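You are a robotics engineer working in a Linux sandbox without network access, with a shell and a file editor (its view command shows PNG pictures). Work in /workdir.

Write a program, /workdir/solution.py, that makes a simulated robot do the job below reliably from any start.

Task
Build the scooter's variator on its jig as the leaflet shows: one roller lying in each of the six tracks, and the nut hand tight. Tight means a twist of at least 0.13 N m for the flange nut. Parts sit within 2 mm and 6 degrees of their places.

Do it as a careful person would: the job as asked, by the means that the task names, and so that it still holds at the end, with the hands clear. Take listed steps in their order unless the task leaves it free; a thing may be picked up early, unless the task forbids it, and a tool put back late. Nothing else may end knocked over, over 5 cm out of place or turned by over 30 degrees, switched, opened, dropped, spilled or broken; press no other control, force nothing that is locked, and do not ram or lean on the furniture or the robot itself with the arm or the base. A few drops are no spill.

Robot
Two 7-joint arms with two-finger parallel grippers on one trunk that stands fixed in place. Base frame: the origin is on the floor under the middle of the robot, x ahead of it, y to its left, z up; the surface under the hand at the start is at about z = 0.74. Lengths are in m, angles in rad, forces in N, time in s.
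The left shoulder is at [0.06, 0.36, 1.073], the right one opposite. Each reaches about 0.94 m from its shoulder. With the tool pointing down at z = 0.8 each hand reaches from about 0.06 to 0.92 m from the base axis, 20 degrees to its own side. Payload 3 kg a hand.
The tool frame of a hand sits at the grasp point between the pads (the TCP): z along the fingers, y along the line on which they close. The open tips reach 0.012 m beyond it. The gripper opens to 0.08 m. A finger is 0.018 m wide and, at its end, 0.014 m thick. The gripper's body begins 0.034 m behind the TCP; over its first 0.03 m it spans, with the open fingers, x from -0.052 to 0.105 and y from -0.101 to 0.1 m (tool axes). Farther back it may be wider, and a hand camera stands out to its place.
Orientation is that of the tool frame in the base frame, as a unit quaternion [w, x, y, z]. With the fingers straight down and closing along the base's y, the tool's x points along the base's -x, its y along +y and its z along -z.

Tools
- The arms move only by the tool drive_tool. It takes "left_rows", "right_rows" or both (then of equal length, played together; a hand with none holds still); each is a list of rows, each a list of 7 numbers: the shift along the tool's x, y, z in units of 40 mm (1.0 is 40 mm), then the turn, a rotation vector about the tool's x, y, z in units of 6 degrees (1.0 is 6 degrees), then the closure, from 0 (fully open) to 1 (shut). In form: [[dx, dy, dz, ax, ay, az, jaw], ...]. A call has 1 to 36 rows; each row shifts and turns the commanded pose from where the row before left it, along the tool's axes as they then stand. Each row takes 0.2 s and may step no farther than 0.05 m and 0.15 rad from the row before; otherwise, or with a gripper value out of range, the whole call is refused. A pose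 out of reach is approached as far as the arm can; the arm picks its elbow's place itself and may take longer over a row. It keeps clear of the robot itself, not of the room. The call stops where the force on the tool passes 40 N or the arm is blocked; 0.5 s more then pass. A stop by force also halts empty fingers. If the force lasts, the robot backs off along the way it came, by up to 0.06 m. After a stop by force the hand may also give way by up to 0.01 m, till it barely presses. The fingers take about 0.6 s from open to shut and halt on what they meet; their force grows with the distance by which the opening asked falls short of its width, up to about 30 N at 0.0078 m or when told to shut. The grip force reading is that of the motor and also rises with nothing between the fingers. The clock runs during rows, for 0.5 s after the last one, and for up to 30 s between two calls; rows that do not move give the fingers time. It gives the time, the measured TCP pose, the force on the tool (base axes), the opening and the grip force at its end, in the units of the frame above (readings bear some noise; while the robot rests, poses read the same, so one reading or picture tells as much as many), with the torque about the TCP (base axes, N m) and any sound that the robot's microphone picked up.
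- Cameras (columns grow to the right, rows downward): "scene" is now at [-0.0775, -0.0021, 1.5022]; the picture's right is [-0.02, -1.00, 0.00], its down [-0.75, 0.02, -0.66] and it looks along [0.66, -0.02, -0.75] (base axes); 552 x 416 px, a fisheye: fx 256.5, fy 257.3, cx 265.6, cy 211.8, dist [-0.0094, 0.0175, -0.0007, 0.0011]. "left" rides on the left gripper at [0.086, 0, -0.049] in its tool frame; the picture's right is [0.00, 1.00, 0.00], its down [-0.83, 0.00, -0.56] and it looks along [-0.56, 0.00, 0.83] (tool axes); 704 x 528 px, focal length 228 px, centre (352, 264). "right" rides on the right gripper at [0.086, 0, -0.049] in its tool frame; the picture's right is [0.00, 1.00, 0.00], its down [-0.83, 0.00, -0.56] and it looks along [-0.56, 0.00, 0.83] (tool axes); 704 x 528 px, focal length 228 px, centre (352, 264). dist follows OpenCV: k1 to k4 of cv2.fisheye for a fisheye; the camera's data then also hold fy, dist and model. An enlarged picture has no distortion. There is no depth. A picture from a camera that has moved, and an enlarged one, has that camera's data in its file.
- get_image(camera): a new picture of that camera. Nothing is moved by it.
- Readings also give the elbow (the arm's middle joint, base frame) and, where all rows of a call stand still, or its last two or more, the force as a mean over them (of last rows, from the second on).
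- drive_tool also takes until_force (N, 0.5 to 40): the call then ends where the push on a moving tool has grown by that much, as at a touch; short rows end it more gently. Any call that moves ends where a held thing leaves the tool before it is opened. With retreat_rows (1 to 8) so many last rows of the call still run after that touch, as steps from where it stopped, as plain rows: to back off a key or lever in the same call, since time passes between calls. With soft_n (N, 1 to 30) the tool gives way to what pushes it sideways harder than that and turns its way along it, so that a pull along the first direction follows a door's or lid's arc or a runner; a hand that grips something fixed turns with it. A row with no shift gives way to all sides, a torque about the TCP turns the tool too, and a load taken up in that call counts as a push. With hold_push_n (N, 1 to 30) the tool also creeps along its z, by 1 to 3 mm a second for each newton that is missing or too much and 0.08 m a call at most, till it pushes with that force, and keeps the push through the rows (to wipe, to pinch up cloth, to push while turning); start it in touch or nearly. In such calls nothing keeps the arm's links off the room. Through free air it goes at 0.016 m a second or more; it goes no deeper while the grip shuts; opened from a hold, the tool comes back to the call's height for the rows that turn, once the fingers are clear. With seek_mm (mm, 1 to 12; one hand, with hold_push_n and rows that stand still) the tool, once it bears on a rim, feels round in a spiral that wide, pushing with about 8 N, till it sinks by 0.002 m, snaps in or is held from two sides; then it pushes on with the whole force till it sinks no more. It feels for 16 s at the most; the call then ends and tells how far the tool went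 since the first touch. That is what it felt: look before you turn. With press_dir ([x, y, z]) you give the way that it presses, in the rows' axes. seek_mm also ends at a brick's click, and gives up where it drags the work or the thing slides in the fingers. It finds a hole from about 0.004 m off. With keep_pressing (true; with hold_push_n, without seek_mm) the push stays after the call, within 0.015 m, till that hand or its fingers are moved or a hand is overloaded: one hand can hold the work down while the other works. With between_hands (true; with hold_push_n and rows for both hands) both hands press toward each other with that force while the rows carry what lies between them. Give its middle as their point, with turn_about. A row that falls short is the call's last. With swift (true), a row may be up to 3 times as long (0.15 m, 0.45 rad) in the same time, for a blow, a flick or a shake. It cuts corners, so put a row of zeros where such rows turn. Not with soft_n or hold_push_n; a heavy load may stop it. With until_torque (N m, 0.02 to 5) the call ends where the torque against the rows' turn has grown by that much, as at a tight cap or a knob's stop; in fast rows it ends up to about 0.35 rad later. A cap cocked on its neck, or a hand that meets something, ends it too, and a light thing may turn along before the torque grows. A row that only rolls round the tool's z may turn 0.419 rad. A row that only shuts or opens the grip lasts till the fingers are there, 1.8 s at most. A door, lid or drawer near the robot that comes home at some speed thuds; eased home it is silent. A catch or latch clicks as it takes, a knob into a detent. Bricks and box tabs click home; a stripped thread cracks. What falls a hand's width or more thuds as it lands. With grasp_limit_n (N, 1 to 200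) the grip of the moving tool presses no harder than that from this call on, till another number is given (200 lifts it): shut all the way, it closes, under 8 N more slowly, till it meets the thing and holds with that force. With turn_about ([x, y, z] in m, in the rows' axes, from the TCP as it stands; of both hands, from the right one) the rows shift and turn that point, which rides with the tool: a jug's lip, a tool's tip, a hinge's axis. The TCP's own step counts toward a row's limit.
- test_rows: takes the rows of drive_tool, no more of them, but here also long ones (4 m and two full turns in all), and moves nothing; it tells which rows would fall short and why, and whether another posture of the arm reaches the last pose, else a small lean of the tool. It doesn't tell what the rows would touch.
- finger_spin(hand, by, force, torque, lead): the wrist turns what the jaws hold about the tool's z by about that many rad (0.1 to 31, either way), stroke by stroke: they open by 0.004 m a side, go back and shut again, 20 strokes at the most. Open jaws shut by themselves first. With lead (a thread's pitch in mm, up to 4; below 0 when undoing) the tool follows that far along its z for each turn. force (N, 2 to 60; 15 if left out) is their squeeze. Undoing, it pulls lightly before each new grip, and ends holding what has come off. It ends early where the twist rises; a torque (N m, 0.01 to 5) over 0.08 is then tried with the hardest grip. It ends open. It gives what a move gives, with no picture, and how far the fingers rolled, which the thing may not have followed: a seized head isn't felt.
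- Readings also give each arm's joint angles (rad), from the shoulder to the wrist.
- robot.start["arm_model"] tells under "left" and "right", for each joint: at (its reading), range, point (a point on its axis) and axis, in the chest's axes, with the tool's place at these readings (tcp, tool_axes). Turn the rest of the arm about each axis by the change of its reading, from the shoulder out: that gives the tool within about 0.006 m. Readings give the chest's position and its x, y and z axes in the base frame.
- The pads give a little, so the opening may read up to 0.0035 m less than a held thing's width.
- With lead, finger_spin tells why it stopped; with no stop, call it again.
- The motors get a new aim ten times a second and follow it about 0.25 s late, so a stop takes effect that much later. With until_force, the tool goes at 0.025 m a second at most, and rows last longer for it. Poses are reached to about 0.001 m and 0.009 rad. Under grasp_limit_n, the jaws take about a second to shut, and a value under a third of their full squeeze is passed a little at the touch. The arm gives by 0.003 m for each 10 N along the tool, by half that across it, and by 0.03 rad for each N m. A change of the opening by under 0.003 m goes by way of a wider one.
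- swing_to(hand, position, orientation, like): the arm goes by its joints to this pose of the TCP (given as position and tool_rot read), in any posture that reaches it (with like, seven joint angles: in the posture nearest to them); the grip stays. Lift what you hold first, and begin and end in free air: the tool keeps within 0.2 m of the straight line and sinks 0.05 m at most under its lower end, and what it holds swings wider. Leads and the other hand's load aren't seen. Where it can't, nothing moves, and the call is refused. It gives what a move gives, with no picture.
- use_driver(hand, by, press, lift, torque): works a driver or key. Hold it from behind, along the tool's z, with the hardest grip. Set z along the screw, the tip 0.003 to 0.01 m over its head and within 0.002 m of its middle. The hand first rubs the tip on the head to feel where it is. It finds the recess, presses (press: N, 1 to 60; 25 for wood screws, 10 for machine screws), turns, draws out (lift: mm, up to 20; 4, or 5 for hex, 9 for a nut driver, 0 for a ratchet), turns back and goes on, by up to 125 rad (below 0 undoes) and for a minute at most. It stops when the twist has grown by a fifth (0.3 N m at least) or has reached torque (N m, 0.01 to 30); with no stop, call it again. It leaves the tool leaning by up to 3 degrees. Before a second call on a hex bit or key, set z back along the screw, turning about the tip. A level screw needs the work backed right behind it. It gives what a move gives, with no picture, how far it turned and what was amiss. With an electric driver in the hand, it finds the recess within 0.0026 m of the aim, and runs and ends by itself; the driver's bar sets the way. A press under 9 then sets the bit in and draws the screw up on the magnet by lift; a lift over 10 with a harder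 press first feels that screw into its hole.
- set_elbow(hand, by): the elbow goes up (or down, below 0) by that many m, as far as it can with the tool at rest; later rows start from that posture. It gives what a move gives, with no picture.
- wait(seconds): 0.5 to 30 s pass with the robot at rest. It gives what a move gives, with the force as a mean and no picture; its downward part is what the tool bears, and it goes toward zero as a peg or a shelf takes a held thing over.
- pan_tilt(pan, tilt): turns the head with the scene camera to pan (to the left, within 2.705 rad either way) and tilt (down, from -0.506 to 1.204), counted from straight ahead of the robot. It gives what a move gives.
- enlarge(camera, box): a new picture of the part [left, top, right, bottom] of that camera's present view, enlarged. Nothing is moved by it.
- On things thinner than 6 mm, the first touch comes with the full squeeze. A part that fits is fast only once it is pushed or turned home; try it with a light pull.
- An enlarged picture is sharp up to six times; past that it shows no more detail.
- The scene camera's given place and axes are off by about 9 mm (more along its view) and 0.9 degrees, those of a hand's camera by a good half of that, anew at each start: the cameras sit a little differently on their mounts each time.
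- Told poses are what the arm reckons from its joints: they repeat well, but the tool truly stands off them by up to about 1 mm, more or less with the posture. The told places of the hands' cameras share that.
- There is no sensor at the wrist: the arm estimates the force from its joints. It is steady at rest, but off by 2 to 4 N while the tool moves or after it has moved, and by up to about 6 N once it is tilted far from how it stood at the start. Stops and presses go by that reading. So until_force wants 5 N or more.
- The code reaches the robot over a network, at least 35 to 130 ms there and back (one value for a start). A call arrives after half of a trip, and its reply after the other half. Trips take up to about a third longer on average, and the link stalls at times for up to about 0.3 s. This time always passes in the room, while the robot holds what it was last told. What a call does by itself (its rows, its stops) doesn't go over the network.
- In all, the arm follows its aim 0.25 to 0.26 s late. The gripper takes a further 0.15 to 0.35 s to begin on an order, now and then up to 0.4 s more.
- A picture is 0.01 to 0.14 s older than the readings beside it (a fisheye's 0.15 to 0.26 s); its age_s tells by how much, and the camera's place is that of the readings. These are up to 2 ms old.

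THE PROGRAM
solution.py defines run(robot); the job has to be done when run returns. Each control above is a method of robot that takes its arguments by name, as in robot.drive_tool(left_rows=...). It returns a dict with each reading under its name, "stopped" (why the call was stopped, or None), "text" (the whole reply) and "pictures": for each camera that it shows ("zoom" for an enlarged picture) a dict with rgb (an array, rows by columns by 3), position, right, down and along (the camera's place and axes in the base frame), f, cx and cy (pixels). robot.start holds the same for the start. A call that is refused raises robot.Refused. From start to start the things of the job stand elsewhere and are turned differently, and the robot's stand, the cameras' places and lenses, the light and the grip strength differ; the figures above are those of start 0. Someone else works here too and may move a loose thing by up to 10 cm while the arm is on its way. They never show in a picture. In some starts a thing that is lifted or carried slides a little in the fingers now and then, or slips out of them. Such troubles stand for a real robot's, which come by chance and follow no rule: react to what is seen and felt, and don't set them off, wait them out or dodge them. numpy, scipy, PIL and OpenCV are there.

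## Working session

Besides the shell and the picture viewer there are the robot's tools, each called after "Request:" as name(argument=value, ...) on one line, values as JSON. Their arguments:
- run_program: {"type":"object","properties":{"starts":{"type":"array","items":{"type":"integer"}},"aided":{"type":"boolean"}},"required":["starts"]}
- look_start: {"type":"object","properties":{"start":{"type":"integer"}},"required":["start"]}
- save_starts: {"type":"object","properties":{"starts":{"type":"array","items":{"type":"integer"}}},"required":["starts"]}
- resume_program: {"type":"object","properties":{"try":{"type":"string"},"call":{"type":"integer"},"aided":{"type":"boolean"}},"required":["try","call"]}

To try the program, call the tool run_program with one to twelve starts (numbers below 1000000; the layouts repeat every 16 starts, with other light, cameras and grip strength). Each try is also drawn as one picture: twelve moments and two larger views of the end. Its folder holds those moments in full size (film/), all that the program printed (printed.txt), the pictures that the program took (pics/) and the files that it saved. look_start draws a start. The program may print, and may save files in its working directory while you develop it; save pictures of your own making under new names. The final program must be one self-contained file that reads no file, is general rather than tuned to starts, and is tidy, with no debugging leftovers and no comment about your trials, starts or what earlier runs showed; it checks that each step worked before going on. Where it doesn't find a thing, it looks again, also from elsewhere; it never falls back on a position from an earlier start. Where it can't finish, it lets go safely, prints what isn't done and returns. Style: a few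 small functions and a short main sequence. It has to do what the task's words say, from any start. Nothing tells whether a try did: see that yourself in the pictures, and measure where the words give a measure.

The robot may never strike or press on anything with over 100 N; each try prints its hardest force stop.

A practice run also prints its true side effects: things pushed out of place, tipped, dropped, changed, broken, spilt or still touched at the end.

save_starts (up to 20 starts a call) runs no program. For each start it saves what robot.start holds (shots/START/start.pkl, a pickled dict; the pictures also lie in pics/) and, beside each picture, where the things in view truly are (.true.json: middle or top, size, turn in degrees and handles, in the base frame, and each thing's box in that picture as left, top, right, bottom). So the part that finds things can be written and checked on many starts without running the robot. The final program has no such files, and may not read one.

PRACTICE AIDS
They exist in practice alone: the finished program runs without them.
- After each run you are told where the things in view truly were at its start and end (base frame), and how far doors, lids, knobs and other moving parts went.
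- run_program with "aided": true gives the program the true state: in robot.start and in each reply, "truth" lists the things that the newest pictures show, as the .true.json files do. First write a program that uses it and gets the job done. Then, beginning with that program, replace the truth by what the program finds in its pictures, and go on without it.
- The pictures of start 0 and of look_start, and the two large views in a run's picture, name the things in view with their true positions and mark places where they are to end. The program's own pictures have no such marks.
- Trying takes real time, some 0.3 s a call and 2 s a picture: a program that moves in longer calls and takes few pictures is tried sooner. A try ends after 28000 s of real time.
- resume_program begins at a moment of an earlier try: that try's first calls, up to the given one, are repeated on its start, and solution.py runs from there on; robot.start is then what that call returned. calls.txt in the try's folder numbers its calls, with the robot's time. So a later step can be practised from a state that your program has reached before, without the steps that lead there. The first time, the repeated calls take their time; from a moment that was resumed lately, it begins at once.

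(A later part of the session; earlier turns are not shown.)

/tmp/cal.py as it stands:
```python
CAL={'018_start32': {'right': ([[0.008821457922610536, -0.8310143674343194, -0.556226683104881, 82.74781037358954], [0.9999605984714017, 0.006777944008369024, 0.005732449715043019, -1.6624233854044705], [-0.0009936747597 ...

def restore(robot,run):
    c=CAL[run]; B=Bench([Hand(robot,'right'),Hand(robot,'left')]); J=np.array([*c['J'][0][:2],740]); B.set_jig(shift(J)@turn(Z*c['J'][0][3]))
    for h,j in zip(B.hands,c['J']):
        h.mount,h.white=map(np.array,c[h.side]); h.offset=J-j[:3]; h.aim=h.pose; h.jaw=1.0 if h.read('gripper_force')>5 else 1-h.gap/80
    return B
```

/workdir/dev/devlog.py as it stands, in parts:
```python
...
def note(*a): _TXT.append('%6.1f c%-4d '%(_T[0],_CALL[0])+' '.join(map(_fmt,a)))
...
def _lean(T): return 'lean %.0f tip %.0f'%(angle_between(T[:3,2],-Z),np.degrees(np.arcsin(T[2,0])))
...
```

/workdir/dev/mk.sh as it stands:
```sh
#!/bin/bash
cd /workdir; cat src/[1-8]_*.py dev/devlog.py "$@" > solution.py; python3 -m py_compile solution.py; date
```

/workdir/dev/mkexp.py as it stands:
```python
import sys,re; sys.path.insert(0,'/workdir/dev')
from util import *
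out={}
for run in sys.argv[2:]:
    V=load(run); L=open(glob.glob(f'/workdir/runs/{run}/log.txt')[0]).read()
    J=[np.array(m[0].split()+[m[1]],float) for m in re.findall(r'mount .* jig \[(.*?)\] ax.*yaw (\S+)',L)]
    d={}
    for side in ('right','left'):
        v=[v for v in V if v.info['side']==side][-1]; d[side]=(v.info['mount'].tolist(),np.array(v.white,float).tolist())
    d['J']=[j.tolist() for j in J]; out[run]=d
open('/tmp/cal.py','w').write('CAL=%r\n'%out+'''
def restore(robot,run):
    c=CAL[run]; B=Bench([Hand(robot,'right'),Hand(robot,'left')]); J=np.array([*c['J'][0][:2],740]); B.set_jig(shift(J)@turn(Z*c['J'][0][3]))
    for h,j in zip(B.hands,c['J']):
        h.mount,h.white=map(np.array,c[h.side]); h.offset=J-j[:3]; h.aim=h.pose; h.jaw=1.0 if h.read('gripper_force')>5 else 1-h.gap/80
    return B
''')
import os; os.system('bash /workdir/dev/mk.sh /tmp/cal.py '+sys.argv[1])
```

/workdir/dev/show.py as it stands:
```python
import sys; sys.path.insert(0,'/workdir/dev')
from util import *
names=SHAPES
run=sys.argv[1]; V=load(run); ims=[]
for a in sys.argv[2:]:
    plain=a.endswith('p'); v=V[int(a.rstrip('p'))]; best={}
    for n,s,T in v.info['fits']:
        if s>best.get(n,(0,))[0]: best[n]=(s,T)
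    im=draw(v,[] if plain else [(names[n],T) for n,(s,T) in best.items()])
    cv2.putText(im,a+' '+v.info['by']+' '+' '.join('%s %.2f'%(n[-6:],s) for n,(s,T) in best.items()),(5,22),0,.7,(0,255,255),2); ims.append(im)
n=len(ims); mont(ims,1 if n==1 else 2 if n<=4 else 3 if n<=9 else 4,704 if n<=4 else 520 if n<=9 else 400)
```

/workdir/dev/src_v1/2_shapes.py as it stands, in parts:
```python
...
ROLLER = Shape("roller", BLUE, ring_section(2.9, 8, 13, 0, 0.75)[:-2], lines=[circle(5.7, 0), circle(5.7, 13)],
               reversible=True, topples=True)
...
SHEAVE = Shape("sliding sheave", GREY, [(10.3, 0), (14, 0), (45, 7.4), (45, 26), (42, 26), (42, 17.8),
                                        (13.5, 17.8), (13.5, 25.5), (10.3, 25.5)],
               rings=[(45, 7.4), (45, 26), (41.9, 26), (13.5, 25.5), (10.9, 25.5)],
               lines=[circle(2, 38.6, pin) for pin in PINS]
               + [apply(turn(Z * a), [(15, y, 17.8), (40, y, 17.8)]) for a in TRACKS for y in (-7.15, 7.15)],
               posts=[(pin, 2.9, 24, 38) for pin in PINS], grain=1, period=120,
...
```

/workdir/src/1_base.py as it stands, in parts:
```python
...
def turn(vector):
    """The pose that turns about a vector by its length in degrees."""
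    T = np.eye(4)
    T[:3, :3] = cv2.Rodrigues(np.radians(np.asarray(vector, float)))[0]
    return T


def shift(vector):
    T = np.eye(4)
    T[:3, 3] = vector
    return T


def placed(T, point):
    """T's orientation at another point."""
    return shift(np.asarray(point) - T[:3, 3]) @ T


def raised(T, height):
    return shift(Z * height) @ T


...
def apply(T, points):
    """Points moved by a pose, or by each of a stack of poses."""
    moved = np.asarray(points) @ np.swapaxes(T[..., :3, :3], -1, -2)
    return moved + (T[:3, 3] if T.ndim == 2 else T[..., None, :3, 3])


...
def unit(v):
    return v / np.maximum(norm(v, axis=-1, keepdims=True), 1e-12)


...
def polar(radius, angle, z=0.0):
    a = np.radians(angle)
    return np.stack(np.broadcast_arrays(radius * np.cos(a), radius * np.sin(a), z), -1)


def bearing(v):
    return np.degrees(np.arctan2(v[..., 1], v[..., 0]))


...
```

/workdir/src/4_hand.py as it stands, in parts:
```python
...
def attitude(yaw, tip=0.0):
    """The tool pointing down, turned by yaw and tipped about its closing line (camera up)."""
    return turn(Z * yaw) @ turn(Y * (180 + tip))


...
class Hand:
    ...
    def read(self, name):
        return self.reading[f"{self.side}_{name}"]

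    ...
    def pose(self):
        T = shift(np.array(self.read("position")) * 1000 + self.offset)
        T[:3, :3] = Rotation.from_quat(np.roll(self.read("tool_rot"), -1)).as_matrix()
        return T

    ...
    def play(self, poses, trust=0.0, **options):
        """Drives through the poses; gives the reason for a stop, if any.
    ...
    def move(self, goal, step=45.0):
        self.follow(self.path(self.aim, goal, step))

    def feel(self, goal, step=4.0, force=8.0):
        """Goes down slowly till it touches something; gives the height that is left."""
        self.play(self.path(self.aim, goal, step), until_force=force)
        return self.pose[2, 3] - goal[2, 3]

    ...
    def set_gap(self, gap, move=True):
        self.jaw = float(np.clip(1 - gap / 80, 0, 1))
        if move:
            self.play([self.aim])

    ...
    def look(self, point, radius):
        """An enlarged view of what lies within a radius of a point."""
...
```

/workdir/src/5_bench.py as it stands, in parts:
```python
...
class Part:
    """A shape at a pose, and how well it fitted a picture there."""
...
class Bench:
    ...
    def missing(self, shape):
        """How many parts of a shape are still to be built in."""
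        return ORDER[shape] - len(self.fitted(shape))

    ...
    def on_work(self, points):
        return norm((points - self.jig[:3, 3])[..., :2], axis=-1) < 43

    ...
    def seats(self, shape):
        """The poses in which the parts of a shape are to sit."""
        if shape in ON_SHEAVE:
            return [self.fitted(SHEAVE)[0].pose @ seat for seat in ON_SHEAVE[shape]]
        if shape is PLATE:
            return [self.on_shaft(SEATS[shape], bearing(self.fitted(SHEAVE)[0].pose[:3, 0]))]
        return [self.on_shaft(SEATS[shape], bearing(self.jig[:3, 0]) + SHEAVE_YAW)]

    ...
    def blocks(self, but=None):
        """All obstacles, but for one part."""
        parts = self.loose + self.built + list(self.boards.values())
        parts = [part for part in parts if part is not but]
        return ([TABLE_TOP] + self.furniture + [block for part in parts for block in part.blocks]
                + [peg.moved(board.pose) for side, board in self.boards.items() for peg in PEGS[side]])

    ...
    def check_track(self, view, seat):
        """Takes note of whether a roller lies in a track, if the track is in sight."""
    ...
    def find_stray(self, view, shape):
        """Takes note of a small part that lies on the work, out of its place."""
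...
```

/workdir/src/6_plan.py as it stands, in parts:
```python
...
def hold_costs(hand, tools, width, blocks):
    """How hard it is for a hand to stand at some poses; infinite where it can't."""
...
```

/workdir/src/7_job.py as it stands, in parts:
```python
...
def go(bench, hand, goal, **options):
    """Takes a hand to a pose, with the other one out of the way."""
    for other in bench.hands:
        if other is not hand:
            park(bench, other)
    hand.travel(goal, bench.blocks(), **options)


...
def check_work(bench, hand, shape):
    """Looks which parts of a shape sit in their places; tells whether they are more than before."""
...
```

View /tmp/m.png

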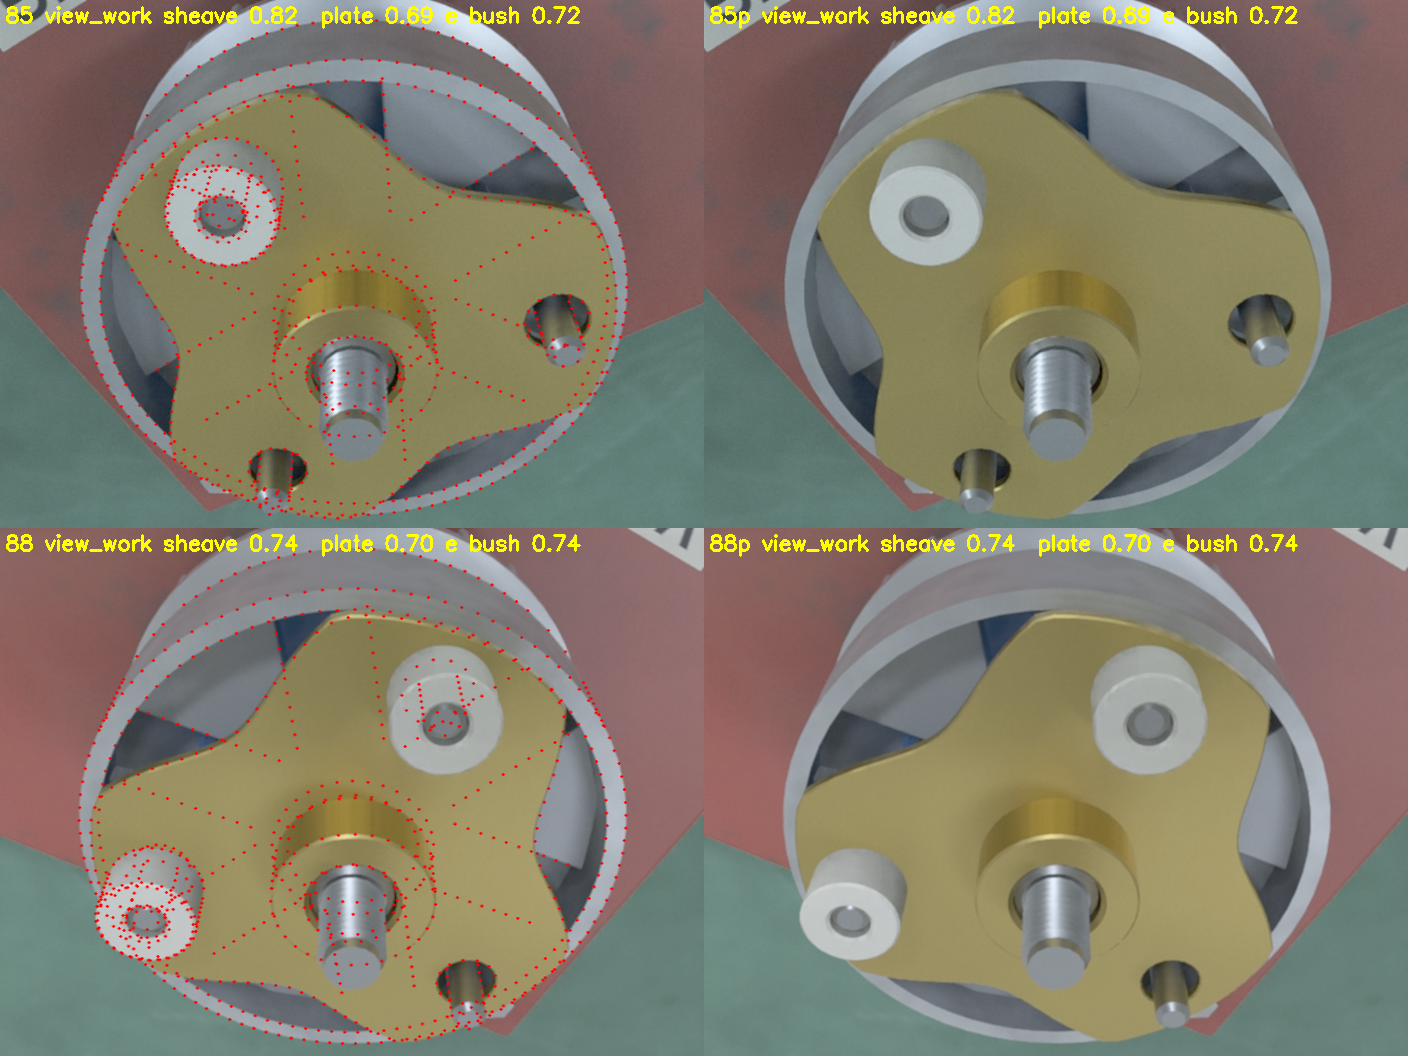

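```bash
cd /workdir; for p in "39 162" "47 117" "40 221"; do set -- $p; echo == $1; awk -v k=$2 '{c=substr($2,2)+0; if (c>=k-3 && c<=k+1) print}' runs/018_start$1/log.txt | cut -c1-260 | grep -v "look "; done
```

```text
== 39
 290.2 c159      r set_gap<let_go<lay_roller 1 [665.1  57.  827.1] err [-0.82  1.1  -0.57] 0.3 gap 16.0 F [-1.3  2.2 -0.6] Mz -0.02 st 0.00  
 291.7 c160      r move<let_go<lay_roller 5 [665.5  55.8 872.9] err [-0.42 -0.1   0.23] 0.3 gap 15.8 F [0.4 0.3 0.2] Mz 0.14 st 0.00  
 294.7 c161      r travel<view_work<check_work 10 [631.   93.3 893.4] err [ 0.15 -0.26 -0.08] 0.3 gap 44.6 F [ 1.3 -0.9 -0.2] Mz 0.06 st 0.02  
 294.7 c162    fit refit 56 sliding sheave 0.85 [665.78  39.19 789.45] ax[-0.  0.  1.] yaw 62.0
 294.7 c162    fit check_track 56 roller 0.17 [659.84  60.91 807.23] ax[1.   0.02 0.  ] yaw 91.3
 294.7 c162    fit check_track 56 roller 0.24 [664.88  55.38 810.3 ] ax[-0.04  1.    0.05] yaw -177.8
 294.7 c162    fit check_track 56 roller 0.18 [661.09  59.67 811.98] ax[0.7  0.71 0.06] yaw 135.4
 294.7 c162    fit check_track 56 roller 0.17 [659.6   64.67 812.57] ax[ 0.74 -0.67 -0.03] yaw 48.1
 294.7 c162    fit check_track 56 roller 0.28 [666.53  61.47 820.02] ax[-0.04 -0.01 -1.  ] yaw 91.6
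 294.7 c162    fit check_track 56 roller 0.58 [650.76  22.98 807.01] ax[-0.53  0.85  0.03] yaw -147.9
 294.7 c162    fit check_track 56 roller 0.26 [653.18  30.24 810.67] ax[-0.85 -0.53  0.03] yaw -58.1
 294.7 c162    fit check_track 56 roller 0.05 [653.72  23.23 812.18] ax[-0.98  0.21  0.01] yaw -102.0
 294.7 c162    fit check_track 56 roller 0.05 [646.87  18.93 812.35] ax[ 0.23  0.97 -0.02] yaw 166.8
 294.7 c162    fit check_track 56 roller 0.20 [647.84  27.73 820.04] ax[-0.03  0.   -1.  ] yaw -148.1
 294.7 c162    fit check_track 56 roller 0.57 [672.42  18.03 807.12] ax[-1.   -0.03  0.  ] yaw -88.5
 294.7 c162    fit check_track 56 roller 0.25 [667.2   23.89 810.82] ax[ 0.04 -1.    0.03] yaw 2.1
 294.7 c162    fit check_track 56 roller 0.06 [673.6   20.77 812.16] ax[-0.69 -0.73  0.01] yaw -43.4
 294.7 c162    fit check_track 56 roller 0.05 [673.88  12.55 812.25] ax[-0.72  0.69 -0.  ] yaw -133.6
 294.7 c162    fit check_track 56 roller 0.21 [666.89  17.24 820.14] ax[ 0.01 -0.   -1.  ] yaw -87.8
 294.7 c162    fit check_track 56 roller 0.64 [680.6   55.54 807.5 ] ax[ 0.53 -0.85  0.01] yaw 32.0
 294.7 c162    fit check_track 56 roller 0.28 [679.34  46.66 810.55] ax[0.86 0.52 0.03] yaw 121.1
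 294.7 c162    fit check_track 56 roller 0.10 [676.77  48.08 812.3 ] ax[ 0.98 -0.2  -0.  ] yaw 78.3
 294.7 c162    fit check_track 56 roller 0.11 [681.68  57.69 812.2 ] ax[-0.23 -0.97  0.02] yaw -13.5
 294.7 c162    fit check_track 56 roller 0.19 [683.04  49.77 820.18] ax[-0.01  0.05 -1.  ] yaw 31.8
 294.7 c162    fit find_stray 56 roller 0.67 [660.41  61.57 806.71] ax[0.61 0.03 0.79] yaw -27.5
 294.7 c162  CHECK roller False missing 3 [([-17.8, -11.4, 67.2], 1.0), ([0.8, -22.1, 67.1], 1.0), ([18.9, 10.1, 67.6], 1.0)] strays [('roller', [664.4, 61.8, 811.9])]
 294.7 c162  PRINT Setback: the roller does not sit in its place.
 296.5 c163      r set_gap<let_go<clear_hands 1 [631.   93.3 893.2] err [ 0.   0.  -0.2] 0.5 gap 51.7 F [ 1.7 -0.3  0.1] Mz -0.02 st 0.02  
== 47
 216.2 c114      r set_gap<let_go<lay_roller 1 [753. -18. 828.] err [ 0.07  0.19 -0.11] 0.3 gap 16.0 F [ 0.1  0.7 -0.1] Mz 0.19 st 0.50  
 217.7 c115      r move<let_go<lay_roller 5 [752.7 -17.6 872.5] err [-0.23  0.59 -0.61] 0.1 gap 16.0 F [ 1.  -0.1  1.1] Mz 0.14 st 0.47  
 225.3 c116      r travel<view_work<check_work 32 [699.1 -35.9 919.6] err [-0.07  0.23  0.64] 0.3 gap 44.8 F [-1.   0.9 -1.5] Mz -0.09 st 0.16  
 225.3 c117    fit refit 44 sliding sheave 0.88 [765.43 -10.77 789.6 ] ax[ 0. -0.  1.] yaw 60.9
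 225.3 c117    fit check_track 44 roller 0.24 [749.35 -27.23 807.46] ax[-0.52  0.85 -0.01] yaw -148.6
 225.3 c117    fit check_track 44 roller 0.22 [752.34 -19.6  810.89] ax[-0.85 -0.52  0.01] yaw -58.6
 225.3 c117    fit check_track 44 roller 0.13 [753.64 -24.74 812.6 ] ax[-0.97  0.25 -0.03] yaw -104.4
 225.3 c117    fit check_track 44 roller 0.18 [747.99 -28.45 812.51] ax[ 0.26  0.97 -0.04] yaw 165.0
 225.3 c117    fit check_track 44 roller 0.25 [746.71 -21.35 820.15] ax[-0.01 -0.01 -1.  ] yaw -148.9
 225.3 c117    fit find_stray 44 roller 0.74 [750.21 -27.34 808.53] ax[-0.4   0.65  0.64] yaw 97.8
 225.3 c117  CHECK roller False missing 6 [] strays [('roller', [747.6, -23.1, 812.7])]
 225.3 c117  PRINT Setback: the roller does not sit in its place.
== 40
 446.7 c218      r set_gap<let_go<lay_roller 1 [ 730.4 -119.7  827.1] err [ 0.44 -0.11 -0.17] 0.1 gap 15.9 F [ 0.5 -0.6  0.5] Mz 0.08 st 0.00  
 448.2 c219      r move<let_go<lay_roller 5 [ 730.  -120.3  872.6] err [ 0.04 -0.71  0.33] 0.1 gap 15.9 F [ 0.1 -1.  -0.3] Mz -0.17 st 0.00  
 454.8 c220      r travel<view_work<check_work 28 [696.6 -52.4 890.1] err [-0.03  0.05  0.2 ] 0.2 gap 45.0 F [-0.3 -1.4 -0.3] Mz -0.01 st 0.03  
 454.8 c221    fit refit 74 sliding sheave 0.82 [ 715.33 -109.66  789.17] ax[-0.  0.  1.] yaw 59.4
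 454.8 c221    fit check_track 74 roller 0.58 [709.59 -88.33 807.06] ax[ 1.   -0.02  0.02] yaw 88.8
 454.8 c221    fit check_track 74 roller 0.25 [716.27 -96.79 810.51] ax[ 0.03  1.   -0.02] yaw 178.4
 454.8 c221    fit check_track 74 roller 0.05 [713.57 -93.48 811.77] ax[0.71 0.7  0.02] yaw 134.5
 454.8 c221    fit check_track 74 roller 0.06 [713.57 -83.02 811.88] ax[ 0.71 -0.71  0.02] yaw 45.0
 454.8 c221    fit check_track 74 roller 0.21 [715.53 -89.35 819.63] ax[-0.02  0.   -1.  ] yaw 89.2
 454.8 c221    fit check_track 74 roller 0.60 [ 700.2  -126.28  807.27] ax[-0.49  0.87 -0.04] yaw -150.5
 454.8 c221    fit check_track 74 roller 0.27 [ 704.43 -116.77  810.28] ax[-0.87 -0.5   0.02] yaw -59.9
 454.8 c221    fit check_track 74 roller 0.04 [ 702.29 -119.15  811.82] ax[-0.96  0.27  0.01] yaw -105.9
 454.8 c221    fit check_track 74 roller 0.09 [ 698.4  -127.61  811.83] ax[0.28 0.96 0.  ] yaw 163.9
 454.8 c221    fit check_track 74 roller 0.21 [ 697.58 -119.52  819.86] ax[-0.    0.03 -1.  ] yaw -151.1
 454.8 c221    fit check_track 74 roller 0.57 [ 722.06 -130.97  807.26] ax[-1.    0.01 -0.02] yaw -90.5
 454.8 c221    fit check_track 74 roller 0.32 [ 716.01 -125.35  810.15] ax[-0.01 -1.    0.07] yaw -0.5
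 454.8 c221    fit check_track 74 roller 0.09 [ 716.86 -123.73  811.97] ax[-0.7  -0.71 -0.01] yaw -44.4
 454.8 c221    fit check_track 74 roller 0.05 [ 722.29 -136.04  812.04] ax[-0.7   0.71 -0.  ] yaw -135.2
 454.8 c221    fit check_track 74 roller 0.17 [ 715.53 -131.71  819.85] ax[ 0.01 -0.01 -1.  ] yaw -90.5
 454.8 c221    fit check_track 74 roller 0.21 [ 736.97 -116.81  806.77] ax[-0.53 -0.85  0.03] yaw -31.9
 454.8 c221    fit check_track 74 roller 0.33 [ 730.62 -117.46  810.03] ax[ 0.89 -0.44  0.1 ] yaw 63.9
 454.8 c221    fit check_track 74 roller 0.18 [ 733.73 -112.57  811.73] ax[ 0.21 -0.98  0.04] yaw 12.3
 454.8 c221    fit check_track 74 roller 0.14 [ 741.95 -118.93  812.37] ax[-0.96 -0.27 -0.05] yaw -74.2
 454.8 c221    fit check_track 74 roller 0.22 [ 736.85 -119.86  819.89] ax[-0.   -0.02 -1.  ] yaw -30.7
 454.8 c221    fit check_track 74 roller 0.49 [733.15 -92.8  807.08] ax[ 0.49 -0.87  0.02] yaw 29.3
 454.8 c221    fit check_track 74 roller 0.32 [ 729.33 -102.97  810.26] ax[0.87 0.5  0.07] yaw 119.8
 454.8 c221    fit check_track 74 roller 0.04 [728.83 -99.85 811.86] ax[ 0.96 -0.27  0.  ] yaw 74.4
 454.8 c221    fit check_track 74 roller 0.05 [737.92 -94.75 812.16] ax[-0.26 -0.97 -0.02] yaw -15.0
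 454.8 c221    fit check_track 74 roller 0.20 [733.28 -99.94 819.87] ax[ 0.01  0.05 -1.  ] yaw 29.4
 454.8 c221    fit find_stray 74 roller 0.71 [ 739.55 -117.91  805.85] ax[-0.34 -0.58  0.74] yaw -108.7
 454.8 c221  CHECK roller False missing 2 [([0.7, 21.3, 67.2], 1.0), ([-18.4, -10.9, 67.0], 1.0), ([0.2, -21.1, 67.2], 1.0), ([21.0, 11.3, 67.2], 1.0)] strays [('roller', [737.3, -121.7, 810.7])]
 454.8 c221  PRINT Setback: the roller does not sit in its place.
 456.6 c222      r set_gap<let_go<clear_hands 1 [696.6 -52.5 890.1] err [ 0.  -0.1  0. ] 0.0 gap 52.0 F [-0.1 -1.7 -0.6] Mz -0.01 st 0.03  
```

```bash
cd /workdir; cat > dev/x3.py <<'EOF'
def level_roller(bench, roller, depth=3, past=7):
    way = unit(roller.pose[:3, 2] * roller.pose[2, 2] * (1, 1, 0))
    crest = max(apply(roller.pose, ROLLER.points), key=lambda point: point[2])
    tools = np.array([shift(crest + Z * (4.5 - depth)) @ attitude(bearing(way) + side, tip) @ shift((-x, 0, -7.5))
                      for side in (90, -90) for tip in (0, 10, -10, 20, -20, 30, -30, 40) for x in (-4.5, 4.5) if x * tip >= 0])
    stroke = np.array([shift(way * s) for s in (-22, past - 14)])[:, None] @ tools
    costs = np.array([hold_costs(hand, stroke, 0, bench.blocks(roller)).max(axis=0) for hand in bench.hands])
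    h, k = np.unravel_index(costs.argmin(), costs.shape)
    hand, (start, end) = bench.hands[h], stroke[:, k]
    note('LEVEL', costs.min(), hand.side, _lean(start), 'crest', crest, 'way', way)
    hand.set_gap(0, move=False)
    go(bench, hand, raised(start, 20))
    hand.feel(start)
    hand.look(roller.middle, 30)
    hand.move(end, 2.5)
    hand.look(roller.middle, 30)
    hand.move(raised(end, 30), 15)
    return hand

def roller_test(robot, run, S, side):
    B=restore(robot,run); B.built=[Part(SHEAVE,shift(S[:3])@turn(Z*S[3]))]; h=B.hands[side]
    for seat in B.seats(ROLLER): pass
    view=h.look(apply(B.jig,Z*72),52)
    for seat in B.seats(ROLLER): B.check_track(view,seat)
    B.find_stray(view,ROLLER)
    for k in range(4):
        strays=[p for p in B.loose if B.on_work(p.middle)]
        _EV.append('missing %d strays %s'%(B.missing(ROLLER),[(p.middle.round(1).tolist(),p.pose[:3,2].round(2).tolist()) for p in strays]))
        if not strays or not .2<abs(strays[0].pose[2,2])<.93: break
        h=level_roller(B,strays[0],3,7+2*k)
        if check_work(B,h,ROLLER): _EV.append('SEATED'); break

def bush_test(robot):
    B=restore(robot,'018_start32'); h=B.hands[0]
    rad,tan=polar(1,65.5),polar(1,155.5); rng=np.random.default_rng(3)
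    C=np.array([728.9,21.0,840.4]); T0=placed(h.aim,C); out=[]
    def where(): e=h.pose[:3,3]-C; return '(%.1f %.1f z%.1f F%.0f)'%(e@rad,e@tan,h.pose[2,3],h.read('wrist_force')[2])
    for k in range(14):
        t0=h.reading['time']; s='%d'%k
        if k:
            h.move(placed(T0,(*h.pose[:2,3],840.4)),4)
            off=polar(2.0,rng.uniform(0,360)); p=C+rad*off[0]+tan*off[1]
            h.move(placed(T0,p)); s+=' off(%.1f %.1f)'%tuple(off[:2])
        h.feel(placed(h.aim,(*h.aim[:2,3],831.4))); s+=where()
        for j in range(2):
            if h.pose[2,3]<834.4: break
            t0=h.reading['time']; r=h.play([h.aim]*2,hold_push_n=10,seek_mm=2.5); h.aim=h.pose; s+=' seek %.0fs%s %s'%(h.reading['time']-t0,where(),r and r[30:60])
        out.append(s); note('TRIAL',s)
    _EV.append('\n'.join(out))

def body(robot):
    t=robot.start['time']
    if t<250: roller_test(robot,'018_start47',(765.43,-10.77,789.4,60.9),0)
    elif t<320: roller_test(robot,'018_start39',(665.78,39.19,789.4,62.0),0)
    elif t<500: roller_test(robot,'018_start40',(715.33,-109.66,789.2,59.4),0)
    else: bush_test(robot)
EOF
python3 dev/mkexp.py dev/x3.py 018_start32 018_start39 018_start47 018_start40
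```

```text
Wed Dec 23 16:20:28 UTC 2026
```

Request:
resume_program(try="018_start47", call=117)

```text
start 47: the program ran to its end; ended at 316 s after 37 calls; force stops 0; side effects: none; picture: runs/021_start47/film.png
truly, at the start (base frame, m): dark shim middle [0.63, 0.365, 0.763], turned -90.0 degrees; steel sleeve middle [0.557, 0.416, 0.754], turned 13.0 degrees; sliding sheave middle [0.73, 0.335, 0.772], turned -90.0 degrees; ramp plate middle [0.726, 0.2, 0.771], turned -90.0 degrees; bright washer middle [0.63, 0.235, 0.763], turned -90.0 degrees; roller weight middle [0.554, -0.278, 0.748], turned 117.0 degrees; roller weight middle [0.709, -0.15, 0.76], turned -168.0 degrees; roller weight middle [0.817, -0.174, 0.748], turned 162.0 degrees; roller weight middle [0.655, 0.051, 0.748], turned 167.0 degrees; roller weight middle [0.737, -0.396, 0.76], turned 67.0 degrees; roller weight middle [0.661, -0.323, 0.76], turned 167.0 degrees; guide bush middle [0.595, -0.333, 0.759], turned 144.0 degrees; guide bush middle [0.551, -0.328, 0.747], turned -20.0 degrees; guide bush middle [0.644, -0.223, 0.759], turned 7.0 degrees; flange nut middle [0.618, 0.105, 0.747], turned -76.0 degrees; sheave board middle [0.69, 0.265, 0.753], turned -90.0 degrees
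truly, at the end (base frame, m): dark shim middle [0.765, -0.011, 0.788], turned 43.0 degrees; steel sleeve middle [0.765, -0.01, 0.803], turned 98.0 degrees; sliding sheave middle [0.766, -0.01, 0.808], turned 68.0 degrees; ramp plate middle [0.726, 0.2, 0.771], turned -90.0 degrees; bright washer middle [0.63, 0.235, 0.763], turned -90.0 degrees; roller weight middle [0.554, -0.278, 0.748], turned 117.0 degrees; roller weight middle [0.751, 0.007, 0.811], turned 125.0 degrees; roller weight middle [0.817, -0.174, 0.748], turned 162.0 degrees; roller weight middle [0.655, 0.051, 0.748], turned 167.0 degrees; roller weight middle [0.737, -0.396, 0.76], turned 67.0 degrees; roller weight middle [0.661, -0.323, 0.76], turned 167.0 degrees; guide bush middle [0.595, -0.333, 0.759], turned 144.0 degrees; guide bush middle [0.551, -0.328, 0.747], turned -20.0 degrees; guide bush middle [0.644, -0.223, 0.759], turned 7.0 degrees; flange nut middle [0.618, 0.105, 0.747], turned -76.0 degrees; variator jig middle [0.765, -0.01, 0.792], turned -90.0 degrees
sim 316 real 94 cpu 3 missing 6 strays [([747.9, -23.0, 812.8], [-0.4, 0.65, 0.64])] missing 6 strays [([745.4, -18.2, 812.6], [-0.22, 0.63, 0.75])] missing 6 strays [([744.6, -11.7, 812.8], [-0.02, 0.68, 0.73])] missing 6 strays [([746.0, -3.3, 812.7], [0.26, 0.63, 0.73])]
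```

Request:
resume_program(try="018_start39", call=162)

```text
start 39: the program ran to its end; ended at 320 s after 17 calls; force stops 0; side effects: none; picture: runs/022_start39/film.png
truly, at the start (base frame, m): dark shim middle [0.53, 0.415, 0.763], turned -90.0 degrees; steel sleeve middle [0.508, 0.024, 0.754], turned 41.0 degrees; sliding sheave middle [0.63, 0.385, 0.772], turned -90.0 degrees; ramp plate middle [0.626, 0.25, 0.771], turned -90.0 degrees; bright washer middle [0.53, 0.285, 0.763], turned -90.0 degrees; roller weight middle [0.457, 0.07, 0.748], turned -174.0 degrees; roller weight middle [0.475, -0.25, 0.748], turned -59.0 degrees; roller weight middle [0.467, -0.331, 0.748], turned 45.0 degrees; roller weight middle [0.573, -0.326, 0.76], turned -2.0 degrees; roller weight middle [0.67, -0.22, 0.76], turned 1.0 degrees; roller weight middle [0.547, -0.397, 0.748], turned -51.0 degrees; guide bush middle [0.456, -0.179, 0.747], turned 26.0 degrees; guide bush middle [0.62, -0.099, 0.759], turned -14.0 degrees; guide bush middle [0.539, -0.372, 0.759], turned -80.0 degrees; flange nut middle [0.457, 0.305, 0.747], turned -20.0 degrees; roller board middle [0.59, -0.235, 0.749], turned -90.0 degrees
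truly, at the end (base frame, m): dark shim middle [0.665, 0.04, 0.788], turned -129.0 degrees; steel sleeve middle [0.665, 0.04, 0.803], turned -6.0 degrees; sliding sheave middle [0.666, 0.039, 0.808], turned -126.0 degrees; ramp plate middle [0.626, 0.25, 0.771], turned -90.0 degrees; bright washer middle [0.53, 0.285, 0.763], turned -90.0 degrees; roller weight middle [0.644, 0.042, 0.807], turned 174.0 degrees; roller weight middle [0.677, 0.057, 0.811], turned 70.0 degrees; roller weight middle [0.687, 0.037, 0.807], turned -6.0 degrees; roller weight middle [0.67, -0.22, 0.76], turned 1.0 degrees; roller weight middle [0.653, 0.022, 0.807], turned 54.0 degrees; guide bush middle [0.456, -0.179, 0.747], turned 26.0 degrees; guide bush middle [0.62, -0.099, 0.759], turned -14.0 degrees; flange nut middle [0.457, 0.305, 0.747], turned -20.0 degrees; variator jig middle [0.665, 0.04, 0.792], turned -90.0 degrees; sheave board middle [0.59, 0.315, 0.753], turned -90.0 degrees; variator leaflet middle [0.932, 0.052, 0.873], turned -91.0 degrees
sim 320 real 55 cpu 3 missing 3 strays [([664.2, 61.8, 812.0], [0.61, 0.04, 0.79])] missing 6 strays [([669.4, 60.3, 812.0], [0.66, -0.14, 0.74])] missing 6 strays [([684.9, 37.6, 816.2], [0.1, 0.99, 0.05])]
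```

Request:
resume_program(try="018_start32", call=301)

```text
start 32: the program ran to its end; ended at 712 s after 47 calls; force stops 0; side effects: va bush0 is still touched; picture: runs/023_start32/film.png
truly, at the start (base frame, m): dark shim middle [0.554, 0.353, 0.763], turned -86.0 degrees; steel sleeve middle [0.658, 0.434, 0.754], turned 30.0 degrees; sliding sheave middle [0.656, 0.33, 0.771], turned -86.0 degrees; ramp plate middle [0.661, 0.195, 0.77], turned -86.0 degrees; bright washer middle [0.563, 0.224, 0.763], turned -86.0 degrees; roller weight middle [0.511, -0.388, 0.748], turned 154.0 degrees; roller weight middle [0.524, -0.195, 0.748], turned -29.0 degrees; roller weight middle [0.606, -0.306, 0.76], turned 102.0 degrees; roller weight middle [0.739, -0.196, 0.76], turned 149.0 degrees; roller weight middle [0.52, -0.35, 0.748], turned 170.0 degrees; roller weight middle [0.706, -0.304, 0.76], turned 156.0 degrees; guide bush middle [0.564, -0.299, 0.759], turned 157.0 degrees; guide bush middle [0.671, -0.122, 0.747], turned -77.0 degrees; guide bush middle [0.551, -0.096, 0.747], turned 28.0 degrees; flange nut middle [0.614, 0.061, 0.747], turned -14.0 degrees; sheave board middle [0.621, 0.257, 0.753], turned -86.0 degrees
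truly, at the end (base frame, m): sliding sheave middle [0.715, -0.01, 0.809], turned -75.0 degrees; ramp plate middle [0.711, -0.011, 0.824], turned -75.0 degrees; bright washer middle [0.563, 0.224, 0.763], turned -86.0 degrees; roller weight middle [0.71, 0.011, 0.808], turned -78.0 degrees; roller weight middle [0.694, -0.004, 0.808], turned -16.0 degrees; guide bush middle [0.724, 0.022, 0.821], turned 150.0 degrees; guide bush middle [0.739, -0.033, 0.822], turned -69.0 degrees; guide bush middle [0.683, -0.018, 0.823], turned 84.0 degrees; flange nut middle [0.614, 0.061, 0.747], turned -14.0 degrees; variator jig middle [0.715, -0.01, 0.792], turned -90.0 degrees; variator leaflet middle [0.993, 0.005, 0.873], turned -87.0 degrees; sheave board middle [0.621, 0.258, 0.753], turned -86.0 degrees; yellow wiping cloth middle [0.844, 0.291, 0.756], its own corners [[0.804, 0.328, 0.741], [0.89, 0.298, 0.741], [0.786, 0.236, 0.766], [0.737, 0.33, 0.742]], 32% lying open; roller board middle [0.64, -0.285, 0.749], turned -90.0 degrees; red wiping cloth middle [1.024, 0.291, 0.761], its own corners [[1.107, 0.362, 0.741], [1.006, 0.32, 0.741], [0.946, 0.265, 0.741], [1.07, 0.302, 0.744]], 19% lying open
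sim 712 real 595 cpu 1 est
    h.move(placed(T0,(*h.pose[:2,3],840.4)),4)
    ~~~~~~^^^^^^^^^^^^^^^^^^^^^^^^^^^^^^^^^^^^
  File "solution.py", line 611, in move
    self.follow(self.path(self.aim, goal, step))
    ~~~~~~~~~~~^^^^^^^^^^^^^^^^^^^^^^^^^^^^^^^^^
  File "solution.py", line 608, in follow
    raise Mishap(f"the {self.side} hand was stopped: {stop}")
<run_path>.Mishap: the right hand was stopped: out of reach
```

```bash
cd /workdir; grep -h TRIAL runs/023_start32/log.txt | cut -c1-220; tail -22 runs/023_start32/log.txt | head -5 | cut -c1-250; grep -v "fit check_track" runs/022_start39/log.txt | cut -c1-200 | head -40; python3 dev/show.py 022_start39 0p 1p 2p 3p 4p 5p 6p
```

```text
 592.8 c2    TRIAL 0(-0.1 -0.2 z835.4 F6) seek 10s(-0.7 -1.5 z831.4 F2)  it sank and bears again, or i
 605.4 c6    TRIAL 1 off(1.7 1.0)(1.2 0.1 z836.2 F1) seek 9s(-0.3 1.3 z831.3 F2)  it sank and bears again, or i
 617.6 c10   TRIAL 2 off(0.2 2.0)(0.4 1.6 z835.6 F2) seek 8s(-0.4 1.7 z831.0 F2)  it sank and bears again, or i
 621.1 c13   TRIAL 3 off(0.6 -1.9)(0.1 -1.9 z832.0 F3)
 630.0 c17   TRIAL 4 off(-1.7 -1.0)(-1.0 -1.7 z836.8 F8) seek 5s(0.0 -1.3 z831.3 F1)  it sank and bears again, or i
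 643.9 c21   TRIAL 5 off(1.7 1.1)(1.6 0.5 z835.4 F5) seek 10s(-0.5 2.4 z831.4 F3)  it sank and bears again, or i
 651.9 c25   TRIAL 6 off(-1.8 0.8)(-0.1 1.2 z834.5 F3) seek 4s(0.1 0.5 z831.0 F3)  it sank and bears again, or i
 655.5 c28   TRIAL 7 off(-2.0 0.3)(-0.7 -0.1 z832.7 F2)
 667.6 c32   TRIAL 8 off(1.1 1.7)(1.0 0.9 z835.1 F6) seek 9s(-0.2 2.0 z831.0 F1)  it sank and bears again, or i
 671.3 c35   TRIAL 9 off(-0.2 -2.0)(-0.3 -2.1 z832.4 F3)
 686.0 c39   TRIAL 10 off(1.5 1.3)(0.7 0.2 z835.3 F6) seek 11s(-0.2 0.2 z831.2 F3)  it sank and bears again, or i
 689.5 c42   TRIAL 11 off(-1.6 1.3)(-0.3 0.9 z834.2 F3)
 710.7 c46   TRIAL 12 off(-2.0 -0.2)(-0.2 0.5 z834.8 F4) seek 18s(0.3 1.6 z830.3 F8) None
 691.9 c44       r move<bush_test<body 2 [728.3  21.  841.1] err [0.03 1.9  0.7 ] 0.5 gap 13.7 F [1.  5.9 0.4] Mz -0.07 st 0.40 q -6 6 59 -9 m-7  
 693.1 c45       r feel<bush_test<body 3 [728.3  21.  834.8] err [0.02 1.33 3.4 ] 0.4 gap 13.7 F [1.4 6.7 4.4] Mz 0.06 st 0.39 q -6 6 58 -9 m-7  
 710.7 c46       r bush_test<body<run 2 [727.6  21.9 830.3] err [-0.68  2.23 -1.1 ] 2.1 gap 13.7 F [4.3 4.8 7.6] Mz 0.03 st 0.42 q -6 4 58 -6 m-4  
 710.7 c46   TRIAL 12 off(-2.0 -0.2)(-0.2 0.5 z834.8 F4) seek 18s(0.3 1.6 z830.3 F8) None
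 712.1 c47       r move<bush_test<body 4 [724.4  22.6 832.6] err [-3.2  0.7 -7.8] 0.9 gap 13.7 F [ 3.3  8.3 -2.9] Mz -0.17 st 0.38 q -4 5 58 -9 m-7 STOP out of reach 
   0.0 c1      look 0 right roller_test [665.15  39.92 812.  ] 52
   0.0 c1      fit find_stray 0 roller 0.66 [660.21  61.59 806.85] ax[0.61 0.04 0.79] yaw -6.3
   0.0 c1    LEVEL 0.54 right lean 0 tip -0 crest [662.44  61.93 821.56] way [1.   0.06 0.  ]
 298.7 c2        r travel<level_roller<roller_test 11 [639.6  65.1 850.5] err [-0.62 -0.05 -0.1 ] 0.2 gap 0.0 F [-0.1 -0.3 -1.1] Mz 0.11 st 0.00 q 20 -19 52 -47 m-57  
 300.2 c3        r feel<level_roller<roller_test 5 [639.4  65.4 831. ] err [-0.82  0.25  0.4 ] 0.3 gap 0.0 F [ 0.4 -0.2  0.3] Mz 0.01 st 0.00 q 19 -19 51 -47 m-57  
 300.2 c4      look 1 right level_roller [664.19  61.83 811.99] 30
 302.5 c5        r move<level_roller<roller_test 8 [654.6  66.1 831.9] err [-0.59  0.08  1.3 ] 0.3 gap 0.0 F [-0.7  0.7  1.1] Mz 0.01 st 0.00 q 19 -19 53 -48 m-57  
 302.5 c6      look 2 right level_roller [664.19  61.83 811.99] 30
 304.1 c7        r move<level_roller<roller_test 4 [654.7  66.3 859.7] err [-0.49  0.28 -0.9 ] 0.5 gap 0.0 F [ 1.6 -0.4 -1.9] Mz 0.07 st 0.00 q 20 -18 55 -49 m-58  
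 306.5 c8        r travel<view_work<check_work 9 [630.3  93.6 894. ] err [-0.55  0.04  0.52] 0.2 gap 45.4 F [ 0.7  0.4 -1.4] Mz 0.08 st 0.02 q 14 -38 69 -62 m-67  
 306.5 c9      look 3 right view_work [665.15  39.92 812.  ] 52
 306.5 c9      fit refit 3 sliding sheave 0.66 [665.35  39.31 789.47] ax[-0. -0.  1.] yaw 69.7
 306.5 c9      fit find_stray 3 roller 0.65 [688.76  39.83 816.26] ax[-0.3   0.95  0.04] yaw 113.0
 306.5 c9      fit find_stray 3 roller 0.67 [666.58  18.48 814.75] ax[-0.97  0.24  0.04] yaw 152.9
 306.5 c9      fit find_stray 3 roller 0.55 [648.16  27.74 816.05] ax[-0.29  0.96  0.03] yaw 114.8
 306.5 c9      fit find_stray 3 roller 0.70 [665.16  61.28 807.18] ax[ 0.66 -0.14  0.74] yaw -4.6
 306.5 c9    CHECK roller False missing 6 [] strays [('roller', [669.4, 60.3, 812.0])]
 306.5 c9    LEVEL 2.02 right lean 0 tip -0 crest [668.48  60.58 821.67] way [ 0.98 -0.21  0.  ]
 311.3 c10       r travel<level_roller<roller_test 14 [646.3  60.4 851. ] err [ 0.28 -0.49  0.29] 0.1 gap 0.0 F [0.9 0.3 1.6] Mz 0.15 st 0.00 q 19 -18 52 -33 m-42  
 313.0 c11       r feel<level_roller<roller_test 6 [646.2  60.4 830.9] err [ 0.18 -0.49  0.19] 0.1 gap 0.0 F [1.5 1.4 0. ] Mz 0.05 st 0.00 q 18 -18 51 -32 m-42  
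 313.0 c12     look 4 right level_roller [669.43  60.34 811.99] 30
 315.2 c13       r move<level_roller<roller_test 8 [662.2  57.9 831.7] err [-0.43  0.64  0.99] 0.1 gap 0.0 F [0.2 2.6 2.6] Mz 0.03 st 0.00 q 18 -18 53 -34 m-43  
 315.2 c14     look 5 right level_roller [669.43  60.34 811.99] 30
 316.7 c15       r move<level_roller<roller_test 4 [662.8  57.5 860.4] err [ 0.17  0.24 -0.31] 0.1 gap 0.0 F [ 1.2  0.6 -1.1] Mz 0.11 st 0.00 q 19 -17 55 -34 m-43  
 319.6 c16       r travel<view_work<check_work 12 [630.9  93.5 892.7] err [ 0.05 -0.06 -0.78] 0.3 gap 45.4 F [ 0.3 -1.  -0.2] Mz 0.16 st 0.02 q 16 -39 69 -61 m-66  
 319.6 c17     look 6 right view_work [665.15  39.92 812.  ] 52
 319.6 c17     fit refit 6 sliding sheave 0.63 [665.33  39.38 789.48] ax[-0. -0.  1.] yaw 60.8
 319.6 c17     fit find_stray 6 roller 0.56 [648.68  27.01 815.39] ax[ 0.8  -0.59  0.06] yaw -46.2
 319.6 c17     fit find_stray 6 roller 0.71 [684.28  31.12 815.87] ax[0.1  0.99 0.05] yaw 75.9
 319.6 c17     fit find_stray 6 roller 0.67 [646.25  48.18 815.82] ax[-0.11 -0.99 -0.05] yaw 86.2
 319.6 c17     fit find_stray 6 roller 0.71 [673.55  59.52 807.15] ax[ 0.54 -0.38  0.75] yaw -25.5
 319.6 c17   CHECK roller False missing 6 [] strays [('roller', [684.9, 37.6, 816.2])]
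```

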